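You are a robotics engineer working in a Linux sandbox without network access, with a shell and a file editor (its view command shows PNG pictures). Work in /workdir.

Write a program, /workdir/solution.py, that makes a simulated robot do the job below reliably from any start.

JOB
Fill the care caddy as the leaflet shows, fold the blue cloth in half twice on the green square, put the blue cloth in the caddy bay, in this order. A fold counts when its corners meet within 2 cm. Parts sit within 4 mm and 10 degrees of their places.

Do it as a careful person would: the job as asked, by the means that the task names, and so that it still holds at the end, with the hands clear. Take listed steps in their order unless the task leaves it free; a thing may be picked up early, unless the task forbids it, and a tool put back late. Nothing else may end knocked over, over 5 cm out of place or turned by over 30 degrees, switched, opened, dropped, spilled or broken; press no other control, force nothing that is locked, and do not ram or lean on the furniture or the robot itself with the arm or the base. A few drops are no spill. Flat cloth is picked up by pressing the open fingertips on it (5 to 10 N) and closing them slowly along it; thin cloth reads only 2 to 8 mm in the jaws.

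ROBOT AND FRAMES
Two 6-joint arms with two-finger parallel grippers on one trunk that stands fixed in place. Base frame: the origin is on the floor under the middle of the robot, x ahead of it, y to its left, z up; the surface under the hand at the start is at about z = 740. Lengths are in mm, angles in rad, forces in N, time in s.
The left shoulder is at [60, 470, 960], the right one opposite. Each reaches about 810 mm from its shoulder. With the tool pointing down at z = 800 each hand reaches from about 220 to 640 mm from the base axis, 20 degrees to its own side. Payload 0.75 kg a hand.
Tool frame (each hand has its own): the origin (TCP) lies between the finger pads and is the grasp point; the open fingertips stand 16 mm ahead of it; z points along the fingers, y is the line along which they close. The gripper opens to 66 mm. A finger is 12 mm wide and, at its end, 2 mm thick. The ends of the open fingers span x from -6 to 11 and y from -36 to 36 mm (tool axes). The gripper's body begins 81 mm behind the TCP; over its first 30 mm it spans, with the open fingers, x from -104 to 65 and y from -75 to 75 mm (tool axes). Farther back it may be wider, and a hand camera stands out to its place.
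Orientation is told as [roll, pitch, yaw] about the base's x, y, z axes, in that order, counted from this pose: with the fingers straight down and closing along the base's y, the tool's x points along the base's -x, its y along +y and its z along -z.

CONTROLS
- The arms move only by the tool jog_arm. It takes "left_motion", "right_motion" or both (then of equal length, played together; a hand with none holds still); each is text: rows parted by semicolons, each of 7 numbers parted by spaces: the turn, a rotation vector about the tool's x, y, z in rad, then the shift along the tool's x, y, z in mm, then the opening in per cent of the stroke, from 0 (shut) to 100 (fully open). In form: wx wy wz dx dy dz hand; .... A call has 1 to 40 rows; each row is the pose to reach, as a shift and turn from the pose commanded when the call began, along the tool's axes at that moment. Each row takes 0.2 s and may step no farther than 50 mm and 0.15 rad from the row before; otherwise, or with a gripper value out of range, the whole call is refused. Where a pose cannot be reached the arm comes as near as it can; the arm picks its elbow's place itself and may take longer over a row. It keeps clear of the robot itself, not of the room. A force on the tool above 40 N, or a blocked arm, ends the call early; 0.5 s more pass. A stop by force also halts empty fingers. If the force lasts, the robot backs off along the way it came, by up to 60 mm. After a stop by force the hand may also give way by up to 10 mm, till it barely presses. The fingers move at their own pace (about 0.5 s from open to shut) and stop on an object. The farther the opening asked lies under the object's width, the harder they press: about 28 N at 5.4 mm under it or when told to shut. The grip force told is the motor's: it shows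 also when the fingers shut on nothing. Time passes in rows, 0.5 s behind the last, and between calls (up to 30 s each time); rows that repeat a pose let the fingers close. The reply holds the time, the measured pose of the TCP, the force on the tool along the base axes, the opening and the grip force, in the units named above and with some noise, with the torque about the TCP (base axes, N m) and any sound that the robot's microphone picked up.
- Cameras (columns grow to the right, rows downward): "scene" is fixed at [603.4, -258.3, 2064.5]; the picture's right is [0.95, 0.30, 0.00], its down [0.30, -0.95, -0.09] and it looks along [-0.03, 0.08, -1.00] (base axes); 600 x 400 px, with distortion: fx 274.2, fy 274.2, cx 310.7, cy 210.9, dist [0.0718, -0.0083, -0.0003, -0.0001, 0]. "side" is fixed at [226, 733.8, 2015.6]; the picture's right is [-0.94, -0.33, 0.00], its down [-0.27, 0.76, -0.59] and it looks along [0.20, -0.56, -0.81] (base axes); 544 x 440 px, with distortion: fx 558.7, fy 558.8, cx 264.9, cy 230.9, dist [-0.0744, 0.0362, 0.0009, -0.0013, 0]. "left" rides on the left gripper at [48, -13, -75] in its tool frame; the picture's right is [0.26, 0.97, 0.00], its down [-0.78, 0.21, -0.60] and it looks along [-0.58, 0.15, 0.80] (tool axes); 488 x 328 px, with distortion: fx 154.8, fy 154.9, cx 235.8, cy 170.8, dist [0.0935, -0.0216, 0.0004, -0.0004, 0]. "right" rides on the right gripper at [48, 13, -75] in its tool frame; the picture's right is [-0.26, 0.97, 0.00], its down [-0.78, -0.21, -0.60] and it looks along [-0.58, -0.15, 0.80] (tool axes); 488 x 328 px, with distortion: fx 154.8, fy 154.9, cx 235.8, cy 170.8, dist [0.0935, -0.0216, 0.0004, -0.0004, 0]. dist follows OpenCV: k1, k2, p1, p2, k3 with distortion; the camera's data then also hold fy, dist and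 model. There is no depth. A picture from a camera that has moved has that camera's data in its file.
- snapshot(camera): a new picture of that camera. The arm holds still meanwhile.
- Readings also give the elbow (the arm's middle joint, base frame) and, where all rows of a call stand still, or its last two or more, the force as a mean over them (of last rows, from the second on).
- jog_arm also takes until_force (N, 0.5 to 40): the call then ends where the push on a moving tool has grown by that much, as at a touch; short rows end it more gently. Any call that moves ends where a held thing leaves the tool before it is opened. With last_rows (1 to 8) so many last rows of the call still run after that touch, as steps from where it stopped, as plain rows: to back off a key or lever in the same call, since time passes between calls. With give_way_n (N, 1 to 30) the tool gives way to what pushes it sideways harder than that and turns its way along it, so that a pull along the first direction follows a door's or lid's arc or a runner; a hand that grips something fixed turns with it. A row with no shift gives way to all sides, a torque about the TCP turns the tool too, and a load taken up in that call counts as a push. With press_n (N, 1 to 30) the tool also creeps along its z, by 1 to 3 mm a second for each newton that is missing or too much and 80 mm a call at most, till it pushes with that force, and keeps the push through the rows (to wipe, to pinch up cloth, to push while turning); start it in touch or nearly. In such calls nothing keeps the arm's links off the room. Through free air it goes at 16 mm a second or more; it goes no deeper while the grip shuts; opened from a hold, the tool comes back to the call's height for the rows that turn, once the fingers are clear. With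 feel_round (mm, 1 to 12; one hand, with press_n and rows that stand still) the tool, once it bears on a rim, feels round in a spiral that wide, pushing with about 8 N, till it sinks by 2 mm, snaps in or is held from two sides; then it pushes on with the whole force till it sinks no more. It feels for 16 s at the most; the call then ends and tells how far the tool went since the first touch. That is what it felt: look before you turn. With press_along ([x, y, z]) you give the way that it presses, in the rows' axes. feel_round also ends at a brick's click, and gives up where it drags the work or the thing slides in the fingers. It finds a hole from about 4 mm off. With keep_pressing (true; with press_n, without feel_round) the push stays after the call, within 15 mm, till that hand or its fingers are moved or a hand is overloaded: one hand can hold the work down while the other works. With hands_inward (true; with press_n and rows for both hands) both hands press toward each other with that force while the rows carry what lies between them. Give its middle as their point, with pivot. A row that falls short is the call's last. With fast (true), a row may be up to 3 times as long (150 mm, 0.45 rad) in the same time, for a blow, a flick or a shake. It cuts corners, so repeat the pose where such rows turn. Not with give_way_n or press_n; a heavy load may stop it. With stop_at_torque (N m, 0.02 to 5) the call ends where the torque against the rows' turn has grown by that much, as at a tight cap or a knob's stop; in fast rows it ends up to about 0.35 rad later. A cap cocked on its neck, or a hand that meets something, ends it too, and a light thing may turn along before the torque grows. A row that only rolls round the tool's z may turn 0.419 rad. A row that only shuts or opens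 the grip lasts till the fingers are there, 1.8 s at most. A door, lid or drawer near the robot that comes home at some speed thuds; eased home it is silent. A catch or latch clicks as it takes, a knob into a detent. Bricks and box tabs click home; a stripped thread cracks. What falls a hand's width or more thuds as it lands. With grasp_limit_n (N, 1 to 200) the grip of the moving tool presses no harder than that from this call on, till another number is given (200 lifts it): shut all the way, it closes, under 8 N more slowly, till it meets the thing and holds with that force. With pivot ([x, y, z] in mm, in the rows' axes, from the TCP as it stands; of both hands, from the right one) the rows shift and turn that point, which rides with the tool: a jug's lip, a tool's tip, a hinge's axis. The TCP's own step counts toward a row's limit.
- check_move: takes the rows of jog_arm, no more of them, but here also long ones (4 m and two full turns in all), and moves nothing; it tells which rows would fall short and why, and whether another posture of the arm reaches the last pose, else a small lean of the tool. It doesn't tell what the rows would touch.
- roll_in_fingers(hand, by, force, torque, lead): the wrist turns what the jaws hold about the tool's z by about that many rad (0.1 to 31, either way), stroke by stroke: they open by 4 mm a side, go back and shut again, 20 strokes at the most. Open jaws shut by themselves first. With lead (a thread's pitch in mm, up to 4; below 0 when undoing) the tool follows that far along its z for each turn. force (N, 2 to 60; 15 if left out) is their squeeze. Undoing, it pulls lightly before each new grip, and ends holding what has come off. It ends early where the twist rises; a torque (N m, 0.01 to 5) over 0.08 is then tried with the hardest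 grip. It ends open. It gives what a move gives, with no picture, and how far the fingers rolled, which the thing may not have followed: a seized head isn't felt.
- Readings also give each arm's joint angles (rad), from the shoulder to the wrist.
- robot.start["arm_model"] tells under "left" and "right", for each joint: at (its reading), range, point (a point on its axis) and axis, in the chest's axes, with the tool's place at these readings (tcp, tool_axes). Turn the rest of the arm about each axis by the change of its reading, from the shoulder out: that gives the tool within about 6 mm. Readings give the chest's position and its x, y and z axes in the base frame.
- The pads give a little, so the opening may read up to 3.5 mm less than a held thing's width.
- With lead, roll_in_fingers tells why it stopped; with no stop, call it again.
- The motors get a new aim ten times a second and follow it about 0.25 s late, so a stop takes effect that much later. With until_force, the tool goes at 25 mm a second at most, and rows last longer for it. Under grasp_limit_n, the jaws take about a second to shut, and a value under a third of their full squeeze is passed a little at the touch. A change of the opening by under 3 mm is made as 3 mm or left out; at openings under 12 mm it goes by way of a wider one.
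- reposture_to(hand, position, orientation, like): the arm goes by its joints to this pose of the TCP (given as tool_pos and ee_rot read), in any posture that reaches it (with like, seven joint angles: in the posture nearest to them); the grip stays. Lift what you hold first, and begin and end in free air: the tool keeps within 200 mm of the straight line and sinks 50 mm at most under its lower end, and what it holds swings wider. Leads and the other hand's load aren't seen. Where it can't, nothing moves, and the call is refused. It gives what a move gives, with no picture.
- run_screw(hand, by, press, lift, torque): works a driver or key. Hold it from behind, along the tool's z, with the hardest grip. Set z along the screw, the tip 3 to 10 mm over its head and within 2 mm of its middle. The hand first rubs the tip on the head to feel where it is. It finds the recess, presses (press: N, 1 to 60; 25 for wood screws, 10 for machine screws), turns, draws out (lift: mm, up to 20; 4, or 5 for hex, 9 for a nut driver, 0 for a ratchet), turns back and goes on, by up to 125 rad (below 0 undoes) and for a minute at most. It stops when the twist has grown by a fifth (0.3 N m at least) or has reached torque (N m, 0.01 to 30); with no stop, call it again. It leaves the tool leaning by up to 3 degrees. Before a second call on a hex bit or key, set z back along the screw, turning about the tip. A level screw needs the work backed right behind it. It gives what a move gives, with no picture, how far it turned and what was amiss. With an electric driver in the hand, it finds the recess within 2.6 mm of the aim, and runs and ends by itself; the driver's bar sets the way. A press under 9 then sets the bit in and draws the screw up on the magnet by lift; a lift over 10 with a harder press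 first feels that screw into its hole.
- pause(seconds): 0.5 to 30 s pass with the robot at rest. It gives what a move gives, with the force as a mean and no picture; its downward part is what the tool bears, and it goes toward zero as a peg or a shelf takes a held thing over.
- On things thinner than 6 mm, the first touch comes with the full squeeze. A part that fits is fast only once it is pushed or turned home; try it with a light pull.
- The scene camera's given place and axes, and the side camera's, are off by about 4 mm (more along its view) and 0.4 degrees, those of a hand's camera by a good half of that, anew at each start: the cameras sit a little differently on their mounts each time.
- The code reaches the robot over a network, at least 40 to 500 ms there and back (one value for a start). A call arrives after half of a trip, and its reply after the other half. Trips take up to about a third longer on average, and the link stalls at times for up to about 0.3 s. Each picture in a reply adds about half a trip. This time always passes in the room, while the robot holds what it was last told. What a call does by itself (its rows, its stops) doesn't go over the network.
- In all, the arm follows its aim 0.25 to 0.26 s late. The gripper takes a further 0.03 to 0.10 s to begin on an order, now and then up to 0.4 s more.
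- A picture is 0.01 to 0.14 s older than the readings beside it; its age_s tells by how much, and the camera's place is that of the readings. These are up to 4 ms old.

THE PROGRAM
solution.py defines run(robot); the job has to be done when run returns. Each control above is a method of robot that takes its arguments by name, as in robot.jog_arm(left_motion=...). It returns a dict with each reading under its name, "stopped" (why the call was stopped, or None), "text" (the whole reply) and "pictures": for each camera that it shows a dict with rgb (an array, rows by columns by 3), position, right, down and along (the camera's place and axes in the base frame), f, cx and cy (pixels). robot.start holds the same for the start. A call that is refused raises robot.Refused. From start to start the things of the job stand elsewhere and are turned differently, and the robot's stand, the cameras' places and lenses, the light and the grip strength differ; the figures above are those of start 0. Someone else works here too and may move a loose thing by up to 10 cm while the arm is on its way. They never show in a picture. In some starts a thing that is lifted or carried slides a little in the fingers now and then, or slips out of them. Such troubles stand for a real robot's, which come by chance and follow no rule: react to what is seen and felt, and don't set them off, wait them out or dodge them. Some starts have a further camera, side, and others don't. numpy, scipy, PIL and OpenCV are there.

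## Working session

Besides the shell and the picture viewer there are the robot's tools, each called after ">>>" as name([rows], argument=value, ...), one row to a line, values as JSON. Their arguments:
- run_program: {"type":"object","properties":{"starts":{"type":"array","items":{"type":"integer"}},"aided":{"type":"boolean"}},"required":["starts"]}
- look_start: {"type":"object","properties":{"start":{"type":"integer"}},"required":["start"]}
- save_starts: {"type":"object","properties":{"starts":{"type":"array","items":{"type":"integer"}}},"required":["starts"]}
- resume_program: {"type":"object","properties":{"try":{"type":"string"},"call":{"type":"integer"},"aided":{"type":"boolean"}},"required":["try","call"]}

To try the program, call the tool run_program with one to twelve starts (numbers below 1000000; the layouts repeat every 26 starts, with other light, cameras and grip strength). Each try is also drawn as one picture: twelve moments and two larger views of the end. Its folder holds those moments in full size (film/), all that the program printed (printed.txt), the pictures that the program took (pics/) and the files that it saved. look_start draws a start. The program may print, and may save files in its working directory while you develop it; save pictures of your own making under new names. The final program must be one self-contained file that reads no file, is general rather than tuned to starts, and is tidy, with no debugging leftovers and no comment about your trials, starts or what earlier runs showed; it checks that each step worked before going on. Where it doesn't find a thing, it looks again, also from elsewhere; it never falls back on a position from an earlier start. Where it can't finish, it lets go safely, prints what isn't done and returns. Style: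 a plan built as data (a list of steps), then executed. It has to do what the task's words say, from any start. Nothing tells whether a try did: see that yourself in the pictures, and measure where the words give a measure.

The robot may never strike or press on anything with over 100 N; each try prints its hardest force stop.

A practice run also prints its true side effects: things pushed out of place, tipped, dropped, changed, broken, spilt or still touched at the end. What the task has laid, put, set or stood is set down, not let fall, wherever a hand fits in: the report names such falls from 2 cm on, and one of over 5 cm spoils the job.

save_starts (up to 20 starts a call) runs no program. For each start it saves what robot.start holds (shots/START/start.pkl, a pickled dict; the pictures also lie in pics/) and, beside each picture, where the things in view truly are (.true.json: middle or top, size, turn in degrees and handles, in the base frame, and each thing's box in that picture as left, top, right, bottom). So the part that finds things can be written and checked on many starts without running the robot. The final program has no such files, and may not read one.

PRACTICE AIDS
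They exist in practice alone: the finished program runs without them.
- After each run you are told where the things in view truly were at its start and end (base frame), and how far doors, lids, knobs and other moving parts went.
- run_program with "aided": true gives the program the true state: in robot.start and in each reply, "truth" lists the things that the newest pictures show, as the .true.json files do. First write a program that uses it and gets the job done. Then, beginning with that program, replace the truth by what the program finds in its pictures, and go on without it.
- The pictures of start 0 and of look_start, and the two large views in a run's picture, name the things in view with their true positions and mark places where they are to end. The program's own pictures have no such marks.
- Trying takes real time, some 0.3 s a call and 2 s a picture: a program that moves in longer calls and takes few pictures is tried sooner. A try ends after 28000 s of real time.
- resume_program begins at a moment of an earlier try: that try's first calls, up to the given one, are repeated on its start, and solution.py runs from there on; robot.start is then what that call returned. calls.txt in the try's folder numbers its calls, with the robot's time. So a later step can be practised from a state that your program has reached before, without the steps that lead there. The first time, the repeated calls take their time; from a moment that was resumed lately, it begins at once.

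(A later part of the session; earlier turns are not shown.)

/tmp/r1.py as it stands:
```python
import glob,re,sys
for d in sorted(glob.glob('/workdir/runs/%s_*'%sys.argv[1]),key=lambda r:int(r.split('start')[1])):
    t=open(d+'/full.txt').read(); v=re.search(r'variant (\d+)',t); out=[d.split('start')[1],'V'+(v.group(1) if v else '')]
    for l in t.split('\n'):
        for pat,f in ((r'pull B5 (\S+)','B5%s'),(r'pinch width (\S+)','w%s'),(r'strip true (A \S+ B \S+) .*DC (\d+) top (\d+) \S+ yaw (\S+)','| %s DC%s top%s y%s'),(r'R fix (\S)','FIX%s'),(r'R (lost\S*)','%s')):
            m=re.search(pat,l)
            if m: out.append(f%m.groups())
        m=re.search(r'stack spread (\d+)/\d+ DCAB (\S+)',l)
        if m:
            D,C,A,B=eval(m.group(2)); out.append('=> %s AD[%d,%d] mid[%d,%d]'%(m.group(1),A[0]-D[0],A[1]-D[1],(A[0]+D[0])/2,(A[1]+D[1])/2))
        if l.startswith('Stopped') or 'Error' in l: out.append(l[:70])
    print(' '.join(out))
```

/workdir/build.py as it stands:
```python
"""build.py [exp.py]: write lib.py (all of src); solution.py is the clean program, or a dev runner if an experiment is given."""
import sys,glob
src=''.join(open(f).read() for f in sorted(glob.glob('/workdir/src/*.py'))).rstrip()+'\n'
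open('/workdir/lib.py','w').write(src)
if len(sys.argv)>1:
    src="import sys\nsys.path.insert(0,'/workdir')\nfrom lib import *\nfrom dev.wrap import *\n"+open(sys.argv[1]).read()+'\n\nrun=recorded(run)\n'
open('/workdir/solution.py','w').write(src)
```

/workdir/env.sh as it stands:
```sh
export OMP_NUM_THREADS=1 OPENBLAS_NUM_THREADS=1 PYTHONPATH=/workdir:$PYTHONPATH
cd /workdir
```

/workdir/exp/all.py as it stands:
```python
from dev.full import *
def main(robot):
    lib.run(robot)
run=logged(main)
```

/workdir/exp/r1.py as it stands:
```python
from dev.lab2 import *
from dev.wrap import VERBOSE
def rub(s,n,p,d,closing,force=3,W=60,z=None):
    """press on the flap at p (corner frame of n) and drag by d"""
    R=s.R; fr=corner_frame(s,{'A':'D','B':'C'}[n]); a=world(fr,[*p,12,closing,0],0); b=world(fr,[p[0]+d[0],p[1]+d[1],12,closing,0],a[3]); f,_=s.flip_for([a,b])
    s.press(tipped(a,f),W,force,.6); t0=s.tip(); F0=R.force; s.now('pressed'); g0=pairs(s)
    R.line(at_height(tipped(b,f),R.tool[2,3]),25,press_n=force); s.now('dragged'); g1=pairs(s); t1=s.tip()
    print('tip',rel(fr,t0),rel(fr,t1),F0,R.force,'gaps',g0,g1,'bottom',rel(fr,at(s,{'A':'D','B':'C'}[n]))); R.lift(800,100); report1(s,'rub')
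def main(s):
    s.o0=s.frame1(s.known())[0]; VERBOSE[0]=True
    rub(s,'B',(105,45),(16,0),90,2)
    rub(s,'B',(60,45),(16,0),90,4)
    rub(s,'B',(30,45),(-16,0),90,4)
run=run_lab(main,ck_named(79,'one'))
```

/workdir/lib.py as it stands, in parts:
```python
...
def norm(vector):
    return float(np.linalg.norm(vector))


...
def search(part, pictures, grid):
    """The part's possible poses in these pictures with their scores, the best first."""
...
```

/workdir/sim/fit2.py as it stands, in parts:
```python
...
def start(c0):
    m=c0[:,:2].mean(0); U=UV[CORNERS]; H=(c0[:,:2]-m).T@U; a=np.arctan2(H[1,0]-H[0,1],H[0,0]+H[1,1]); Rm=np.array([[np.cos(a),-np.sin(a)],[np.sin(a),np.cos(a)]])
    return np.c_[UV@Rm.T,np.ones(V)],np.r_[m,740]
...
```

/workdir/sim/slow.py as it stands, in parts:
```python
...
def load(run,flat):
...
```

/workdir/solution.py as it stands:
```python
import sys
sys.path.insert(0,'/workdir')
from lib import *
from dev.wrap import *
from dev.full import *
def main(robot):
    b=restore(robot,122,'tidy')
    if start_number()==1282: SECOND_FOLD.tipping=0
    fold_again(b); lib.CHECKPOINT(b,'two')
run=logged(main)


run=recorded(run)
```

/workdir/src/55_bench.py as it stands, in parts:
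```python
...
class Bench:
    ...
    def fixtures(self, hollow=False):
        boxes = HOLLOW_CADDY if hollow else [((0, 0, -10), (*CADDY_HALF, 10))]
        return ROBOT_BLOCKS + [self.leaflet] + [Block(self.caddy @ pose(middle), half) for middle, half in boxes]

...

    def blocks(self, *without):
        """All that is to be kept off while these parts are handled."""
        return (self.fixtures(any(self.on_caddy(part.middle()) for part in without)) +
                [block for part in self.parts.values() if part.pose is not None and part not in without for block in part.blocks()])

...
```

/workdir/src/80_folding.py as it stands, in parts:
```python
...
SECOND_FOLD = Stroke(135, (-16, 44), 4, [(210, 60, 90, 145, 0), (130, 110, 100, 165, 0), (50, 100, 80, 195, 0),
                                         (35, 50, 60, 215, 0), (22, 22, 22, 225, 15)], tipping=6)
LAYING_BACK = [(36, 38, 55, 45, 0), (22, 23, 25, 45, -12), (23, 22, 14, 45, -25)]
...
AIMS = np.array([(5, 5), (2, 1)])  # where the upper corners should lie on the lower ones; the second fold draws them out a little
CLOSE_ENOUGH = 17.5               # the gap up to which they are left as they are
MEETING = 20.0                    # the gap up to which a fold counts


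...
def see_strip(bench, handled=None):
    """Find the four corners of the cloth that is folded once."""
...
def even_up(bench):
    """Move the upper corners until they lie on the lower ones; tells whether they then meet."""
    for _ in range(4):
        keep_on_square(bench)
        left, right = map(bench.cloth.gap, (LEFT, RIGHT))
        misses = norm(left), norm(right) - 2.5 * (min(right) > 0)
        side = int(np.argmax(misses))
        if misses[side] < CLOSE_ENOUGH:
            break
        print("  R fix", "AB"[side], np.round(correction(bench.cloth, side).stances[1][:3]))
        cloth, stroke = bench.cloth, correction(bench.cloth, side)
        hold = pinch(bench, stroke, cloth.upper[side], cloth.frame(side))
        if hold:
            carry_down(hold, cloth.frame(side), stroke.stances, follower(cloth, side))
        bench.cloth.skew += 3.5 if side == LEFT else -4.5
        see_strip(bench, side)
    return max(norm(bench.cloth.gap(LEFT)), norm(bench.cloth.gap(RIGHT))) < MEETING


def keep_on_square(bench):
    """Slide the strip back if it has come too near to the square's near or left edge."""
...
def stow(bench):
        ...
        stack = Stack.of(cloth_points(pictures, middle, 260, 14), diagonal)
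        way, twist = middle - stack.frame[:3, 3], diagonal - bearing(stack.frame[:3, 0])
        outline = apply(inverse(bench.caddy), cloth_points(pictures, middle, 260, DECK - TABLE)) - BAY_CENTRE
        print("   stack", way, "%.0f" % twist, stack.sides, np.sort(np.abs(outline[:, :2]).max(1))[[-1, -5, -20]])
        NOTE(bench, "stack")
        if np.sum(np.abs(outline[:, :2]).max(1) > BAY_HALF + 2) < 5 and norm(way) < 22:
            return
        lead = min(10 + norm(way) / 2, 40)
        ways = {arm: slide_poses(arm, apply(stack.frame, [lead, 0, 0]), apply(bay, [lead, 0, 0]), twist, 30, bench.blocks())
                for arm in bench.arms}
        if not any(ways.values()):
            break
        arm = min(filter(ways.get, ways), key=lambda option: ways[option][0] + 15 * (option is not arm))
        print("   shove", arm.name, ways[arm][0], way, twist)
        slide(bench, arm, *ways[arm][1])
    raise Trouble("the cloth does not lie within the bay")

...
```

```bash
cd /workdir; . env.sh; cat > /tmp/st2.py <<'E'
import glob,re,numpy as np
np.set_printoptions(linewidth=200,suppress=True,precision=1)
rows=[]
for d in sorted(glob.glob('/workdir/runs/*_start*')):
    try: t=open(d+'/full.txt').read()
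    except: continue
    m=re.search(r'checkpoint \d+ dragged',t)
    if not m: continue
    pat=r'stack spread (\d+)/\d+ DCAB (\S+) top \S+ open \S+ from bay (\S+)'
    pre=re.findall(pat,t[:m.start()]); post=re.findall(pat,t[m.end():])
    if not pre or not post: continue
    a,b,c=pre[-1],post[0],post[-1]
    if int(a[0])>24: continue
    A,B,C=(np.array(eval(q[1])) for q in (a,b,c))
    w=re.findall(r'pinch width (\S+)',t[:m.start()])[-1]
    print(d.split('/')[-1],a[0],b[0],c[0],'n',len(post),'w',w,'D',A[0],C[0],'A',A[2],C[2],'B-C',(A[3]-A[1])[:2],(C[3]-C[1])[:2],b[2],c[2])
    rows.append(np.r_[(C-A)[0,:2],(C-A)[2,:2],((C-A)[3]-(C-A)[1])[:2],int(c[0])-int(a[0])])
rows=np.array(rows); print(len(rows),rows.mean(0),np.median(rows,0),rows.std(0))
E
python /tmp/st2.py
```

```text
104_start156 6 22 21 n 3 w 3.6 D [-3  6 11] [-16  13  24] A [-2  0 15] [-3  4 19] B-C [2 0] [4 4] [-56,-31] [-12,-6]
104_start159 6 9 11 n 2 w 7.3 D [-2  0  8] [-4  2 13] A [ 0 -5 17] [ 3 -6 21] B-C [0 2] [2 0] [-5,9] [2,1]
104_start168 11 19 19 n 1 w 6.4 D [-9  2 14] [-15   2  13] A [ 1  0 14] [ 2 -6 17] B-C [0 8] [2 8] [-8,-7] [-8,-7]
104_start169 12 13 11 n 4 w 3.7 D [10  4 12] [ 8  2 11] A [ 4  8 14] [ 0 10 18] B-C [ 0 -6] [ 0 -4] [-33,-19] [-13,-9]
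104_start170 16 9 14 n 4 w 6.0 D [ -4 -12  11] [ -8 -10  15] A [-10 -10  14] [-11  -8  15] B-C [ 0 -4] [ 2 -2] [-16,-30] [-9,-7]
108_start339 17 17 19 n 2 w 11.2 D [ 4  4 13] [ 4  2 11] A [-10   8  17] [-6  2 21] B-C [  0 -12] [  0 -20] [-7,-49] [5,-13]
108_start345 13 37 37 n 1 w 7.2 D [12  2 26] [-34  -8  17] A [ 4  8 19] [-22 -12   5] B-C [ 4 -8] [ 6 -8] [11,-17] [11,-17]
108_start356 11 7 8 n 2 w 4.7 D [ 6 -4  7] [ 0 -3 15] A [ 6 -6 14] [ 0 -7 17] B-C [ 4 -4] [4 0] [-16,-31] [-7,-12]
108_start365 15 8 17 n 3 w 4.6 D [-2  2 13] [-12   4  14] A [-3  7 21] [-7  4 26] B-C [-14  -4] [-10  -8] [-31,-32] [-1,-4]
108_start371 21 17 17 n 1 w 7.0 D [-2 -6 10] [-4 -4 39] A [-14   3  16] [-10   0  41] B-C [-16  -8] [ -8 -16] [-50,-54] [-50,-54]
108_start372 21 23 32 n 3 w 7.3 D [14 -2 11] [28 -2 17] A [ 2  0 16] [ 9 -2 20] B-C [-16  -6] [ -8 -12] [-88,-90] [-7,-11]
116_start167 14 12 14 n 2 w 5.1 D [1 2 9] [-6  6 19] A [-4  9 12] [-8  8 18] B-C [ 6 -6] [8 0] [-29,-27] [-12,-10]
116_start951 6 6 6 n 3 w 3.9 D [2 0 7] [ 0  0 14] A [ 2 -2 16] [ 0 -5 18] B-C [ 4 -4] [ 4 -2] [-25,-35] [-3,-13]
116_start956 16 20 23 n 2 w 5.1 D [-6  0  8] [-6  1  9] A [10  2 21] [16 -6 21] B-C [ 8 12] [8 8] [-26,-19] [-9,-5]
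116_start957 14 10 20 n 2 w 4.3 D [-2  2  5] [-11  10  11] A [-8  4 14] [-11   4  18] B-C [ 8 -4] [10 -4] [-29,-33] [-10,-12]
116_start958 6 14 14 n 1 w 5.7 D [ 1 -3  7] [ 4 -7 14] A [-4 -4 15] [  2 -11  18] B-C [ 4 -4] [ 8 -4] [-9,-8] [-9,-8]
116_start961 9 9 9 n 2 w 7.0 D [6 4 6] [-6  4 16] A [ 2  4 14] [-2  2 17] B-C [ 4 -4] [4 0] [-16,-23] [-3,-7]
17 [-6.1  0.6 -1.4 -3.2  2.2 -0.5  4.6] [-4.  1. -1. -2.  2.  0.  2.] [11.7  3.9  7.4  5.3  2.5  4.1  7. ]
```

```bash
cd /workdir; . env.sh; for n in 118 119 120 121 122; do python /tmp/r1.py $n; done | grep -o "=> .*" | awk '$2<26' | tr '\n' ' '; echo; python /tmp/r1.py 122; grep -n "def travel" -A32 src/60_handling.py
```

```text
=> 21 AD[-16,4] mid[-4,2] => 15 AD[-12,5] mid[-4,-2] => 11 AD[2,-8] mid[-3,2] => 16 AD[-16,0] mid[6,0] => 24 AD[-3,-2] mid[-3,-1] => 13 AD[3,-7] mid[2,8] => 19 AD[-1,2] mid[16,-1] => 16 AD[-8,6] mid[-2,-1] => 11 AD[9,-6] mid[-5,-2] => 13 AD[-4,7] mid[7,6] => 10 AD[-4,-5] mid[-6,0] => 9 AD[4,-8] mid[-3,4] => 16 AD[14,-3] mid[-3,2] => 11 AD[-8,3] mid[-4,-1] => 4 AD[-4,0] mid[0,2] => 24 AD[-8,-2] mid[-2,1] => 17 AD[-14,8] mid[-1,0] => 16 AD[0,-6] mid[-6,-4] => 18 AD[-9,8] mid[4,-2] => 13 AD[4,-2] mid[-5,1] => 11 AD[-2,-2] mid[5,4] => 19 AD[0,13] mid[6,8] => 12 AD[-10,6] mid[0,4] => 23 AD[-17,14] mid[5,1] 
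1253 V0 w2.0 B5[15,-5] | A [15,7] B [14,-4] DC282 top18 y7 w2.5 => 16 AD[0,-6] mid[-6,-4]
1255 V0 w1.6 B5[35,-21] B5[29,-14] B5[26,-10] B5[13,13] | A [13,16] B [13,12] DC281 top30 y0 w2.6 => 33 AD[1,0] mid[21,-18]
1256 V0 w2.3 B5[31,-17] B5[26,-10] B5[12,15] | A [17,19] B [13,15] DC281 top31 y2 w1.7 => 254 AD[26,-246] mid[3,125]
1272 V0 w1.8 B5[9,6] | A [22,1] B [9,5] DC282 top17 y10 w2.2 => 202 AD[85,-174] mid[-26,101]
1279 V1 w1.8 B5[10,-8] | A [6,15] B [10,-8] DC281 top24 y-3 w2.5 => 18 AD[-9,8] mid[4,-2]
1281 V1 w1.9 B5[13,-5] | A [13,6] B [11,-3] DC280 top17 y3 w3.6 => 13 AD[4,-2] mid[-5,1]
1282 V1 w1.9 B5[21,-8] B5[13,9] | A [21,4] B [12,3] DC282 top18 y10 | A [21,3] B [13,3] DC282 top18 y9 w1.9 => 201 AD[67,-178] mid[-21,105]
1298 V1 w2.0 B5[13,-4] | A [14,3] B [9,-2] DC281 top16 y5 w5.5 => 11 AD[-2,-2] mid[5,4]
1305 V2 w1.8 B5[28,-13] B5[23,-4] B5[16,26] | A [35,12] B [15,26] DC282 top42 y5 w3.2 => 29 AD[26,-9] mid[7,-2]
1307 V2 w1.9 B5[5,-5] | A [7,9] B [2,-3] DC281 top30 y-0 w4.3 => 19 AD[0,13] mid[6,8]
1308 V2 w2.0 B5[0,1] | A [1,8] B [-2,-1] DC281 top20 y-2 w2.4 => 12 AD[-10,6] mid[0,4]
1324 V2 w2.1 B5[1,4] | A [-13,28] B [-1,1] DC282 top23 y2 w1.8 => 23 AD[-17,14] mid[5,1]
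```

```bash
cd /workdir; . env.sh; ls runs/116_start953/film; ls shots | head -50 | tr '\n' ' '; grep -n "truly\|R open\|Stopped" runs/116_start953/full.txt | head -20; python - <<'E'
import pickle
s,log=pickle.load(open('/workdir/runs/116_start953/log.pkl','rb'))
last=None
for i,(n,kw,r) in enumerate([('s',{},s)]+log):
    for t in r.get('truth',[]) or []:
        if 'leaflet' in t['name']:
            if last is None or abs(t['middle'][1]-last)>1: print(i,t)
            last=t['middle'][1]
print([t for t in s['truth'] if 'cloth' in t['name']])
E
```

```text
00_0s.png
01_30s.png
02_59s.png
03_106s.png
04_145s.png
05_182s.png
06_243s.png
07_300s.png
08_371s.png
09_459s.png
10_572s.png
11_703s.png
0 1 10 11 12 13 14 15 16 17 18 19 2 20 21 22 23 24 25 3 4 5 6 7 8 9 254:  R open 0.76 err [[12,-1],[2,2],[1,1],[2,0]] top 7.0
255:  R open 0.52 err [[7,1],[0,3],[3,1],[4,-9]] top 18.0
256:  R open 0.44 err [[13,2],[-1,2],[2,0],[4,-4]] top 18.0
257:  R open 0.58 err [[6,-3],[1,2],[3,0],[4,-1]] top 19.0
258:  R open 0.73 err [[11,-3],[1,2],[2,0],[3,0]] top 16.0
259:  R open 0.76 err [[12,-4],[2,2],[3,-1],[5,0]] top 16.0
260:Stopped, since the cloth does not slide to its place on the green square. Not done: fold the cloth in half on the green square; fold the cloth in half again; put the cloth in the bay
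8 {'name': 'caddy leaflet', 'centre': [769.0, -63.0, 873.0], 'size': [420.0, 193.0, 265.0], 'yaw': -99.0, 'tilt': 0, 'foot_top_z': [740.0, 1005.0]}Traceback (most recent call last):
  File "<stdin>", line 8, in <module>
KeyError: 'middle'
```

View /workdir/runs/116_start953/film.png

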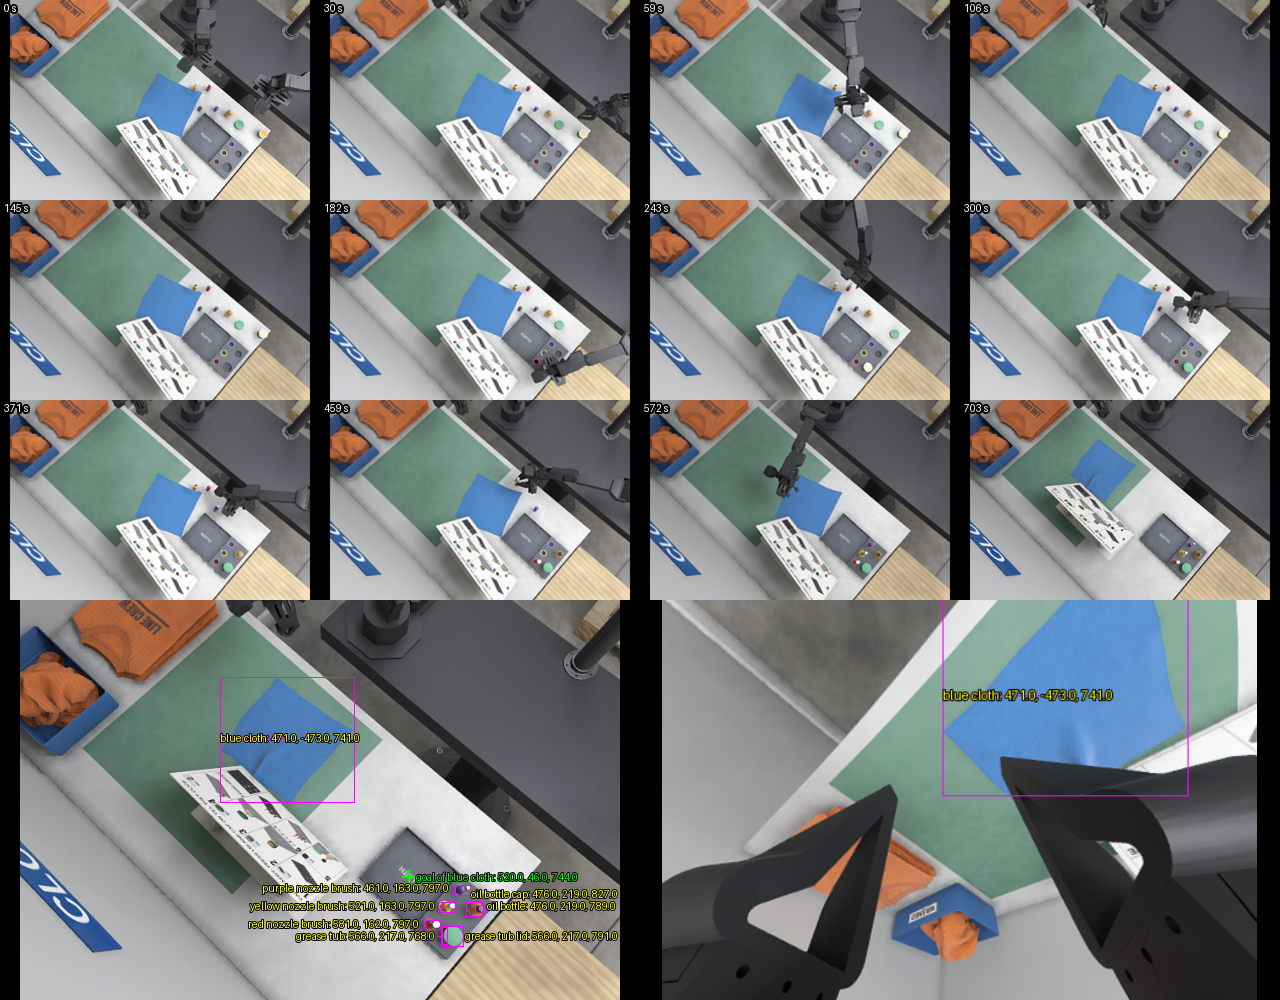

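```bash
cd /workdir; . env.sh; python - <<'E'
from dev.sub import *
F='src/80_folding.py'
sub(F,'''CLOSE_ENOUGH = 17.5               # the gap up to which they are left as they are
MEETING = 20.0                    # the gap up to which a fold counts
''','''LEEWAY = np.array([24, 21.5])     # the gaps up to which they are left as they are, since the second fold closes them further
''')
sub(F,'''    """Move the upper corners until they lie on the lower ones; tells whether they then meet."""
    for _ in range(4):
        keep_on_square(bench)
        left, right = map(bench.cloth.gap, (LEFT, RIGHT))
        misses = norm(left), norm(right) - 2.5 * (min(right) > 0)
        side = int(np.argmax(misses))
        if misses[side] < CLOSE_ENOUGH:
            break
''','''    """Move the upper corners until they lie near the lower ones; tells whether they then do."""
    for tries_left in range(4, -1, -1):
        keep_on_square(bench)
        excess = [norm(bench.cloth.gap(side)) for side in (LEFT, RIGHT)] - LEEWAY
        side = int(np.argmax(excess))
        if excess[side] < 0 or not tries_left:
            return excess[side] < 0
''')
sub(F,'''        see_strip(bench, side)
    return max(norm(bench.cloth.gap(LEFT)), norm(bench.cloth.gap(RIGHT))) < MEETING
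''','''        see_strip(bench, side)
''')
sub(F,"(35, 50, 60, 215, 0), (22, 22, 22, 225, 15)]","(35, 50, 60, 215, 0), (22, 24, 22, 225, 15)]")
sub(F,"twist, 30, bench.blocks())","twist, 30, bench.blocks(hollow=True))")
sub('src/55_bench.py','''    def blocks(self, *without):
        """All that is to be kept off while these parts are handled."""
        return (self.fixtures(any(''','''    def blocks(self, *without, hollow=False):
        """All that is to be kept off while these parts are handled."""
        return (self.fixtures(hollow or any(''')
E
cat src/60_handling.py src/65_filling.py
```

```text
# ---------------------------------------------------------------- choosing how to hold a part

TILTS = [sign * tilt for tilt in (0, 10, 20, 30, 40, 50, 57, 65, 75, 90, 105, 120) for sign in (1, -1)][1:]
PICK_GAPS, RELEASE_GAP = (6.5, 14.0), 4.5         # between each opened finger and a part
EASY = 75.0                       # the cost up to which no better way is looked for


def hand_points(opening):
    return np.vstack([HAND_POINTS, finger_points(opening)])


def held_at(part, frame):
    """The point of the tool that goes on the part's axis: near the fingertips for what is low."""
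    return np.array([2.5, 0, 12.0 if (part.grip if frame[2, 2] > 0.8 else part.radius) < 21 else 0.0])


def holds(arm, part, frame, point, blocks, tilts=TILTS, gaps=(RELEASE_GAP,)):
    """For each tilt against its axis, the best way to hold the part at this pose: cost, tool pose and opening."""
    best, hands = {}, {opening: hand_points(opening) for opening in np.minimum(2 * (part.radius + np.array(gaps)), STROKE)}
    blocks = [block for block in blocks if block.distance(frame[:3, 3]) < 300]
    down = bearing(frame[:3, :3].T @ -UP)
    for tilt in tilts:
        for heading in range(0, 360, 12) if frame[2, 2] > 0.8 else [down + 180 * (tilt < 0)]:
            tool = frame @ tool_pose(UP * part.grip, heading, tilt) @ pose(-point)
            if tool[2, 2] > -0.2 or arm.slack(tool) < 0 or arm.slack(shifted(tool, 90 * UP)) < -6:
                continue
            body = apply(tool, HAND_POINTS)
            if body[:, 2].min() < TABLE + 10 or clearance(body, part.blocks(frame)) < 3:
                continue
            joints = np.abs(arm.joints_for(tool))
            strain = np.degrees(np.arccos(min(-tool[2, 2], 1))) / 3 + 100 / (arm.slack(tool) + 8) + 3 * joints[3] + 2 * joints[5]
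            strain += 8 * part.mishaps.count((arm, tilt))
            if part.name in RING_COLOURS:        # seen from nearly along its axis, a brush's bristles hide its handle
                eye = apply(inverse(frame) @ tool, arm.mount[:3, 3]) - UP * part.grip
                strain += 2 * max(24 - np.degrees(np.arccos(unit(eye)[2])), 0)
            for opening, points in hands.items():
                points = apply(tool, points)
                room = clearance(points, blocks)
                if room > 4 and points[:, 2].min() > TABLE - 1:
                    way = strain + 100 / room + 60 / (opening - 2 * part.radius + 3), tool, opening
                    best[tilt] = min(best.get(tilt, way), way, key=lambda option: option[0])
    return best


@dataclass
class Move:
    """A way for one arm to take a part to a pose."""
    cost: float
    arm: Arm
    part: Part
    goal: np.ndarray
    pick: np.ndarray
    place: np.ndarray
    opening: float
    tilt: float


def cheapest(moves):
    return min(filter(None, moves), key=lambda move: move.cost, default=None)


def joined(arm, part, goal, picks, places):
    return cheapest(Move(cost + places[tilt][0], arm, part, goal, pick, places[tilt][1], opening, tilt)
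                    for tilt, (cost, pick, opening) in picks.items() if tilt in places)


def moves_to(arms, part, goals, blocks):
    """The best move of the part to each of these poses that one of the arms can take it to."""
    point = held_at(part, part.pose)
    picks = {arm: holds(arm, part, part.pose, point, blocks, gaps=PICK_GAPS) for arm in arms}
    for goal in goals if any(picks.values()) else ():
        move = cheapest(joined(arm, part, goal, picks[arm], holds(arm, part, goal, point, blocks, list(picks[arm])))
                        for arm in arms if picks[arm])
        if move:
            yield move


def resting_poses(bench, part, blocks, near_y):
    """Poses of the part on the free table before the caddy, those with most room and near that y first."""
    spots = apply(bench.caddy, table_grid((-210, -134), (-420, 141), 15, TABLE - DECK).reshape(-1, 3))
    room = np.min([block.distance(spots + 30 * UP) for block in blocks], 0)
    chosen = []
    for k in np.argsort(0.3 * np.abs(spots[:, 1] - near_y) + 0.1 * spots[:, 0] - np.minimum(room, 90)):
        if room[k] > part.radius + 18 and len(chosen) < 8 and all(norm(spots[k] - spot) > 40 for spot in chosen):
            chosen.append(spots[k])
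            lying = [] if part.upright else [lying_pose(part, heading) for heading in range(0, 360, 45)]
            for frame in [np.eye(4)] + lying:
                frame = shifted(frame, spots[k] - apply(frame, UP * part.height / 2) * [1, 1, 0])
                if clearance(apply(frame, np.linspace(0, part.height, 6)[:, None] * UP), blocks) > part.radius + 10:
                    yield frame


def way_home(bench, part, blocks):
    """The move that takes the part home, or to where the left arm can take it home from."""
    left, goal, places = bench.left, bench.goal(part), {}
    best = next(moves_to([left], part, [goal], blocks), None)
    if best and best.cost < EASY:
        return best
    for count, move in enumerate(moves_to(bench.arms, part, resting_poses(bench, part, blocks, 10), blocks)):
        point = held_at(part, move.goal)
        if point[2] not in places:
            places[point[2]] = holds(left, part, goal, point, blocks)
        picks = holds(left, part, move.goal, point, blocks, list(places[point[2]]), gaps=PICK_GAPS)
        onward = joined(left, part, goal, picks, places[point[2]])
        if onward:
            move.cost = 25 + (move.cost + onward.cost) / 2
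            best = cheapest([best, move])
        if best and best.cost < EASY + count / 2:
            break
    return best


def move_aside(bench, part, keep_off):
    """A move of the part to a free place outside these blocks."""
    blocks = bench.blocks(part)
    for near_y in (bench.caddy[1, 3] + 90, part.pose[1, 3]):
        move = next(moves_to(bench.arms, part, resting_poses(bench, part, blocks + keep_off, near_y), blocks), None)
        if move:
            return move
    return None


def next_move(bench, part):
    """The next move on the part's way home; that may be to set aside a part that is in the hand's way."""
    others = sorted((other for other in bench.loose() if other is not part and other.pose is not None),
                    key=lambda other: norm(other.middle() - part.middle()))
    for count in range(min(len(others), 3) + 1):
        for hindrances in itertools.combinations(others, count):
            move = way_home(bench, part, bench.blocks(part, *hindrances))
            if move and not hindrances:
                return move
            for other in hindrances if move else ():
                aside = move_aside(bench, other, [Block(pose(part.middle(frame)), (85, 200), round=True)
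                                                  for frame in (part.pose, move.goal)])
                if aside:
                    return aside
    raise Trouble(f"there is no way to take hold of the {part.name}")


# ---------------------------------------------------------------- moving parts

CARRY_SPEED = 110


def travel(arm, tool, blocks, load=np.zeros((0, 3)), speed=200):
    """Go to a pose: straight up, across at the least height that is clear of the blocks, and straight down."""
    points, start = np.vstack([hand_points(max(arm.opening, arm.width)), load]), arm.tool
    for height in np.arange(max(min(start[2, 3], TRAVEL), tool[2, 3]), TRAVEL + 160, 12):
        way = arm.arc(at_height(start, max(height, start[2, 3])), at_height(tool, height))
        swept = np.array([apply(arm.true_pose(way(s)), points) for s in np.linspace(0, 1, 25)])
        if swept[..., 2].min() > TABLE + 25 and clearance(swept, blocks) > 24:
            break
    else:
        height = max(start[2, 3], tool[2, 3], TRAVEL + 40)
    arrived = height < start[2, 3] + 2 or arm.lift(height, 0.6 * speed)
    arrived = arrived and arm.swing(at_height(tool, height), speed)
    if not (arrived and (height < tool[2, 3] + 2 or arm.lift(tool[2, 3], 0.6 * speed))):
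        raise Trouble(f"the {arm.name} arm was stopped: {arm.reply['stopped'] or 'out of reach'}")


def refit(part, frame, picture, spread, axes=np.eye(3)):
    """The part's pose near this one in a close picture, and how well the picture agrees with it."""
    best, best_score = frame, 0.0
    for reaches in ((8, 5, 3, 2, 1.5), (22, 15, 10, 7, 5, 3, 2, 1.5)):
        seen, _ = fit(part.edges, frame, [picture], spread, reaches, axes)
        score = agreement(part, seen, [picture])
        if best_score < 0.4 and score > best_score + 0.1:
            best, best_score = seen, score
    print("   refit %s %.2f" % (part.name, best_score))
    return best, best_score


def pick(bench, move):
    """Take the part as planned, after a look from above and one between the fingers.

    Returns its pose in the tool, or None if it turns out to lie the other way round.
    """
    arm, part, tool = move.arm, move.part, move.pick
    bench.use(arm)
    top = part.pose[2, 3] + (part.height if part.upright else part.radius)
    rise_by = max(top + 30 - apply(tool, FINGERTIP * UP)[2], 60)
    eye = (apply(tool, arm.mount[:3, 3]) - part.middle()) * [1, 1, 0]
    back = unit(eye) * max(-0.5 * rise_by * unit(eye) @ tool[:3, 2], 55 - norm(eye), 0) * (top > TABLE + 60)
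    arm.opening = move.opening
    travel(arm, shifted(tool, rise_by * UP + back), bench.blocks())
    for spread in (7.0, 2.5):
        picture = arm.look()
        seen, score = refit(part, part.pose, picture, resting_spread(part.pose, spread))
        if score < 0.4 or norm(part.middle(seen) - part.middle()) > 2 * spread:
            raise Trouble(f"the {part.name} is not where it was")
        if not part.upright:
            turned, turned_score = refit(part, end_for_end(part, seen), picture, resting_spread(seen, 3))
            if right_way_round(part, seen, [picture]) + 4 * (score - turned_score) < -0.4:
                part.pose = turned
                return None
        tool, part.pose = carried(tool, part.pose, seen, part.grip * UP), seen
        if spread > 5:
            if norm(back) > 8:
                arm.swing(shifted(tool, rise_by * UP), 100)
            arm.line(shifted(tool, 10 * UP), 80)
    arm.settle(tool, FINGERTIP * UP, (2.0, 2.0), tries=3)
    arm.lower(shifted(tool, UP), FINGERTIP * UP, (1.0, 2.0), step=5)
    held = inverse(arm.tool) @ part.pose
    print("   before closing", (arm.tool - tool)[:3, 3])
    arm.set_opening(0)
    print("   width", arm.width)
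    if not holding(arm, part):
        arm.set_opening(move.opening)
        raise Trouble(f"the fingers did not close on the {part.name}")
    axis = held[:3, 2] * [1, 0, 1]
    return carried(held, held, pose(part.middle(held) * [1, 0, 1] - part.grip * unit(axis),
                                    np.c_[np.zeros((3, 2)), unit(axis)]))


def holding(arm, part):
    return arm.opening == 0 and 2 * part.radius - 6 < arm.width < 2 * part.radius + 3


def in_hand(part, held, picture):
    """The held part's pose in the tool as the picture shows it, even if it has slid or turned between the fingers."""
    axes, expected = picture.tool[:3, :3], picture.tool @ held
    seen, score = refit(part, expected, picture, (1.5, 0.3, 0.7, 0.5, 3, 0.5), axes)
    for slide in (0, 5, 10) if score < 0.55 else ():
        other, better = refit(part, shifted(expected, -slide * UP), picture, (4, 0.3, 5, 0.5, 12, 0.5), axes)
        if better > score + 0.12:
            seen, score = other, better - 0.11
    print("   in hand", (inverse(picture.tool) @ seen - held)[:3, 3], np.degrees(turn_vector(inverse(picture.tool) @ seen @ inverse(held))))
    return inverse(picture.tool) @ seen if score > 0.3 else held


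def load_points(part, held):
    return apply(held, np.vstack([part.radius * circle(8) + height * UP for height in np.linspace(0, part.height, 5)]))


def carry(bench, arm, part, held, tool):
    """Take the held part through the air to this pose of the tool."""
    travel(arm, tool, bench.blocks(part), load_points(part, held), CARRY_SPEED)
    arm.settle(tool, held[:3, 3], (2.5, 2.0), tries=2)
    if not holding(arm, part):
        raise Trouble(f"the {part.name} slipped out of the fingers")


def let_go(arm, part):
    arm.snapped = False
    arm.line(arm.tool, 50)
    arm.set_opening(2 * (part.radius + RELEASE_GAP), 2)
    arm.lift(arm.tool[2, 3] + 35, 70)


def set_down(bench, arm, part, held, tool, goal):
    """Set the held part down on the table, holding it much as at that pose of the tool."""
    carry(bench, arm, part, held, shifted(carried(tool, tool @ held, goal), 16 * UP))
    held = in_hand(part, held, arm.look())
    arm.lower(shifted(carried(tool, tool @ held, goal), -12 * UP), held[:3, 3], (3.0, 2.0))
    if (arm.tool @ held - goal)[2, 3] > 15:
        raise Trouble(f"the {part.name} does not come down on the table")
    let_go(arm, part)
    part.pose, score = refit(part, goal, arm.look(), resting_spread(goal, 5))
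    DEBUG(bench, arm, part, None, goal)
    if score < 0.4:
        raise Trouble(f"the {part.name} is not where it was set down")


def insert(bench, move, held):
    """Lower the held part into its pocket, or press it on until it snaps; try anew where it meets the rim."""
    arm, part, pushed = move.arm, move.part, move.part.name in SEATS
    depth = bench.parts[SEATS[part.name][0]].height - SEATS[part.name][1] if pushed else DECK - FLOOR
    carry(bench, arm, part, held, shifted(carried(move.place, move.place @ held, move.goal), (depth + 14) * UP))
    for attempt in range(7):
        picture = arm.look()
        held = in_hand(part, held, picture)
        goal = bench.sight_caddy(picture) @ inverse(bench.caddy) @ bench.goal(part)
        tool, foot, allowed = carried(move.place, move.place @ held, goal), held[:3, 3], (0.6, 2.0)

        def short():
            return (arm.tool @ held - goal)[2, 3]

        arm.lower(shifted(tool, (depth + 5) * UP), foot, allowed)
        print("   settled", arm.settle(tool, foot, allowed, tries=4), (arm.tool @ held - goal)[:3, 3])
        arm.lower(shifted(tool, -12 * UP), foot, allowed)
        print("   lowered", (arm.tool @ held - goal)[:3, 3], arm.force)
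        if attempt >= 4 and short() > 0.65 * depth:
            arm.set_opening(0, 2, press_n=5, feel_round=4, press_along=list(-arm.tool[2, :3].round(4)))
            print("FELT", (arm.tool @ held - goal)[:3, 3], arm.force)
        if pushed and (short() < 0.65 * depth or attempt >= 2):
            arm.lower(shifted(tool, -12 * UP), foot, allowed, push=17 + 2 * attempt)
            print("   pushed", (arm.tool @ held - goal)[:3, 3], arm.force)
        if not holding(arm, part):
            raise Trouble(f"the {part.name} slipped out of the fingers")
        if arm.snapped or (short() < depth / 2 and (not pushed or attempt >= 3)):
            break
        print("RETRY", part.name, (arm.tool @ held - goal)[:3, 3])
        DEBUG(bench, arm, part, held, goal)
        arm.lift(tool[2, 3] + depth + 16, 60)
    else:
        raise Trouble(f"the {part.name} does not go into its place")
    let_go(arm, part)
    part.pose, part.home = bench.goal(part), True
    seen, score = refit(part, part.pose, arm.look(), (2, 2, 2, 2, 2, 0))
    print("   seen", (seen - goal)[:3, 3], np.degrees(np.arccos(min(seen[2, 2], 1))))
    DEBUG(bench, arm, part, None, goal)


def put_back(bench, arm, part, held, tool):
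    """Lower a part that is still in hand onto the spot where it was picked up; it may hang lower than it did."""
    slid = 0 if holding(arm, part) else part.height - part.grip
    with contextlib.suppress(Trouble):
        if norm((arm.tool - tool)[:2, 3]) > 10:
            load = load_points(part, inverse(tool) @ shifted(tool @ held, -slid * UP))
            travel(arm, shifted(tool, (slid + 16) * UP), bench.blocks(part), load, CARRY_SPEED)
        arm.snapped = False
        arm.lower(shifted(tool, -5 * UP), held[:3, 3], (3.0, 2.0))
    let_go(arm, part)


def make_move(bench, move):
    """Carry out a move; if it fails with the part still in hand, put that back where it was."""
    arm, part = move.arm, move.part
    part.mishaps.append((arm, move.tilt))
    held = pick(bench, move)
    tool = arm.tool
    try:
        if held is None:
            print(f"the {part.name} lies the other way round")
        elif norm(move.goal - bench.goal(part)) < 1:
            insert(bench, move, held)
        else:
            set_down(bench, arm, part, held, move.place, move.goal)
    except Trouble:
        if arm.opening == 0 and arm.width > 2:
            put_back(bench, arm, part, held, tool)
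        raise
    part.mishaps.pop()


def DEBUG(*args):
    pass


def REPORT(*args):
    pass
```

```bash
cd /workdir; . env.sh; python build.py exp/all.py; python -c "import lib"; python -c "print([1326+k for k in (0,1,2,3,5,6,8,9,12,14,18,19)])"
```

```text
[1326, 1327, 1328, 1329, 1331, 1332, 1334, 1335, 1338, 1340, 1344, 1345]
```

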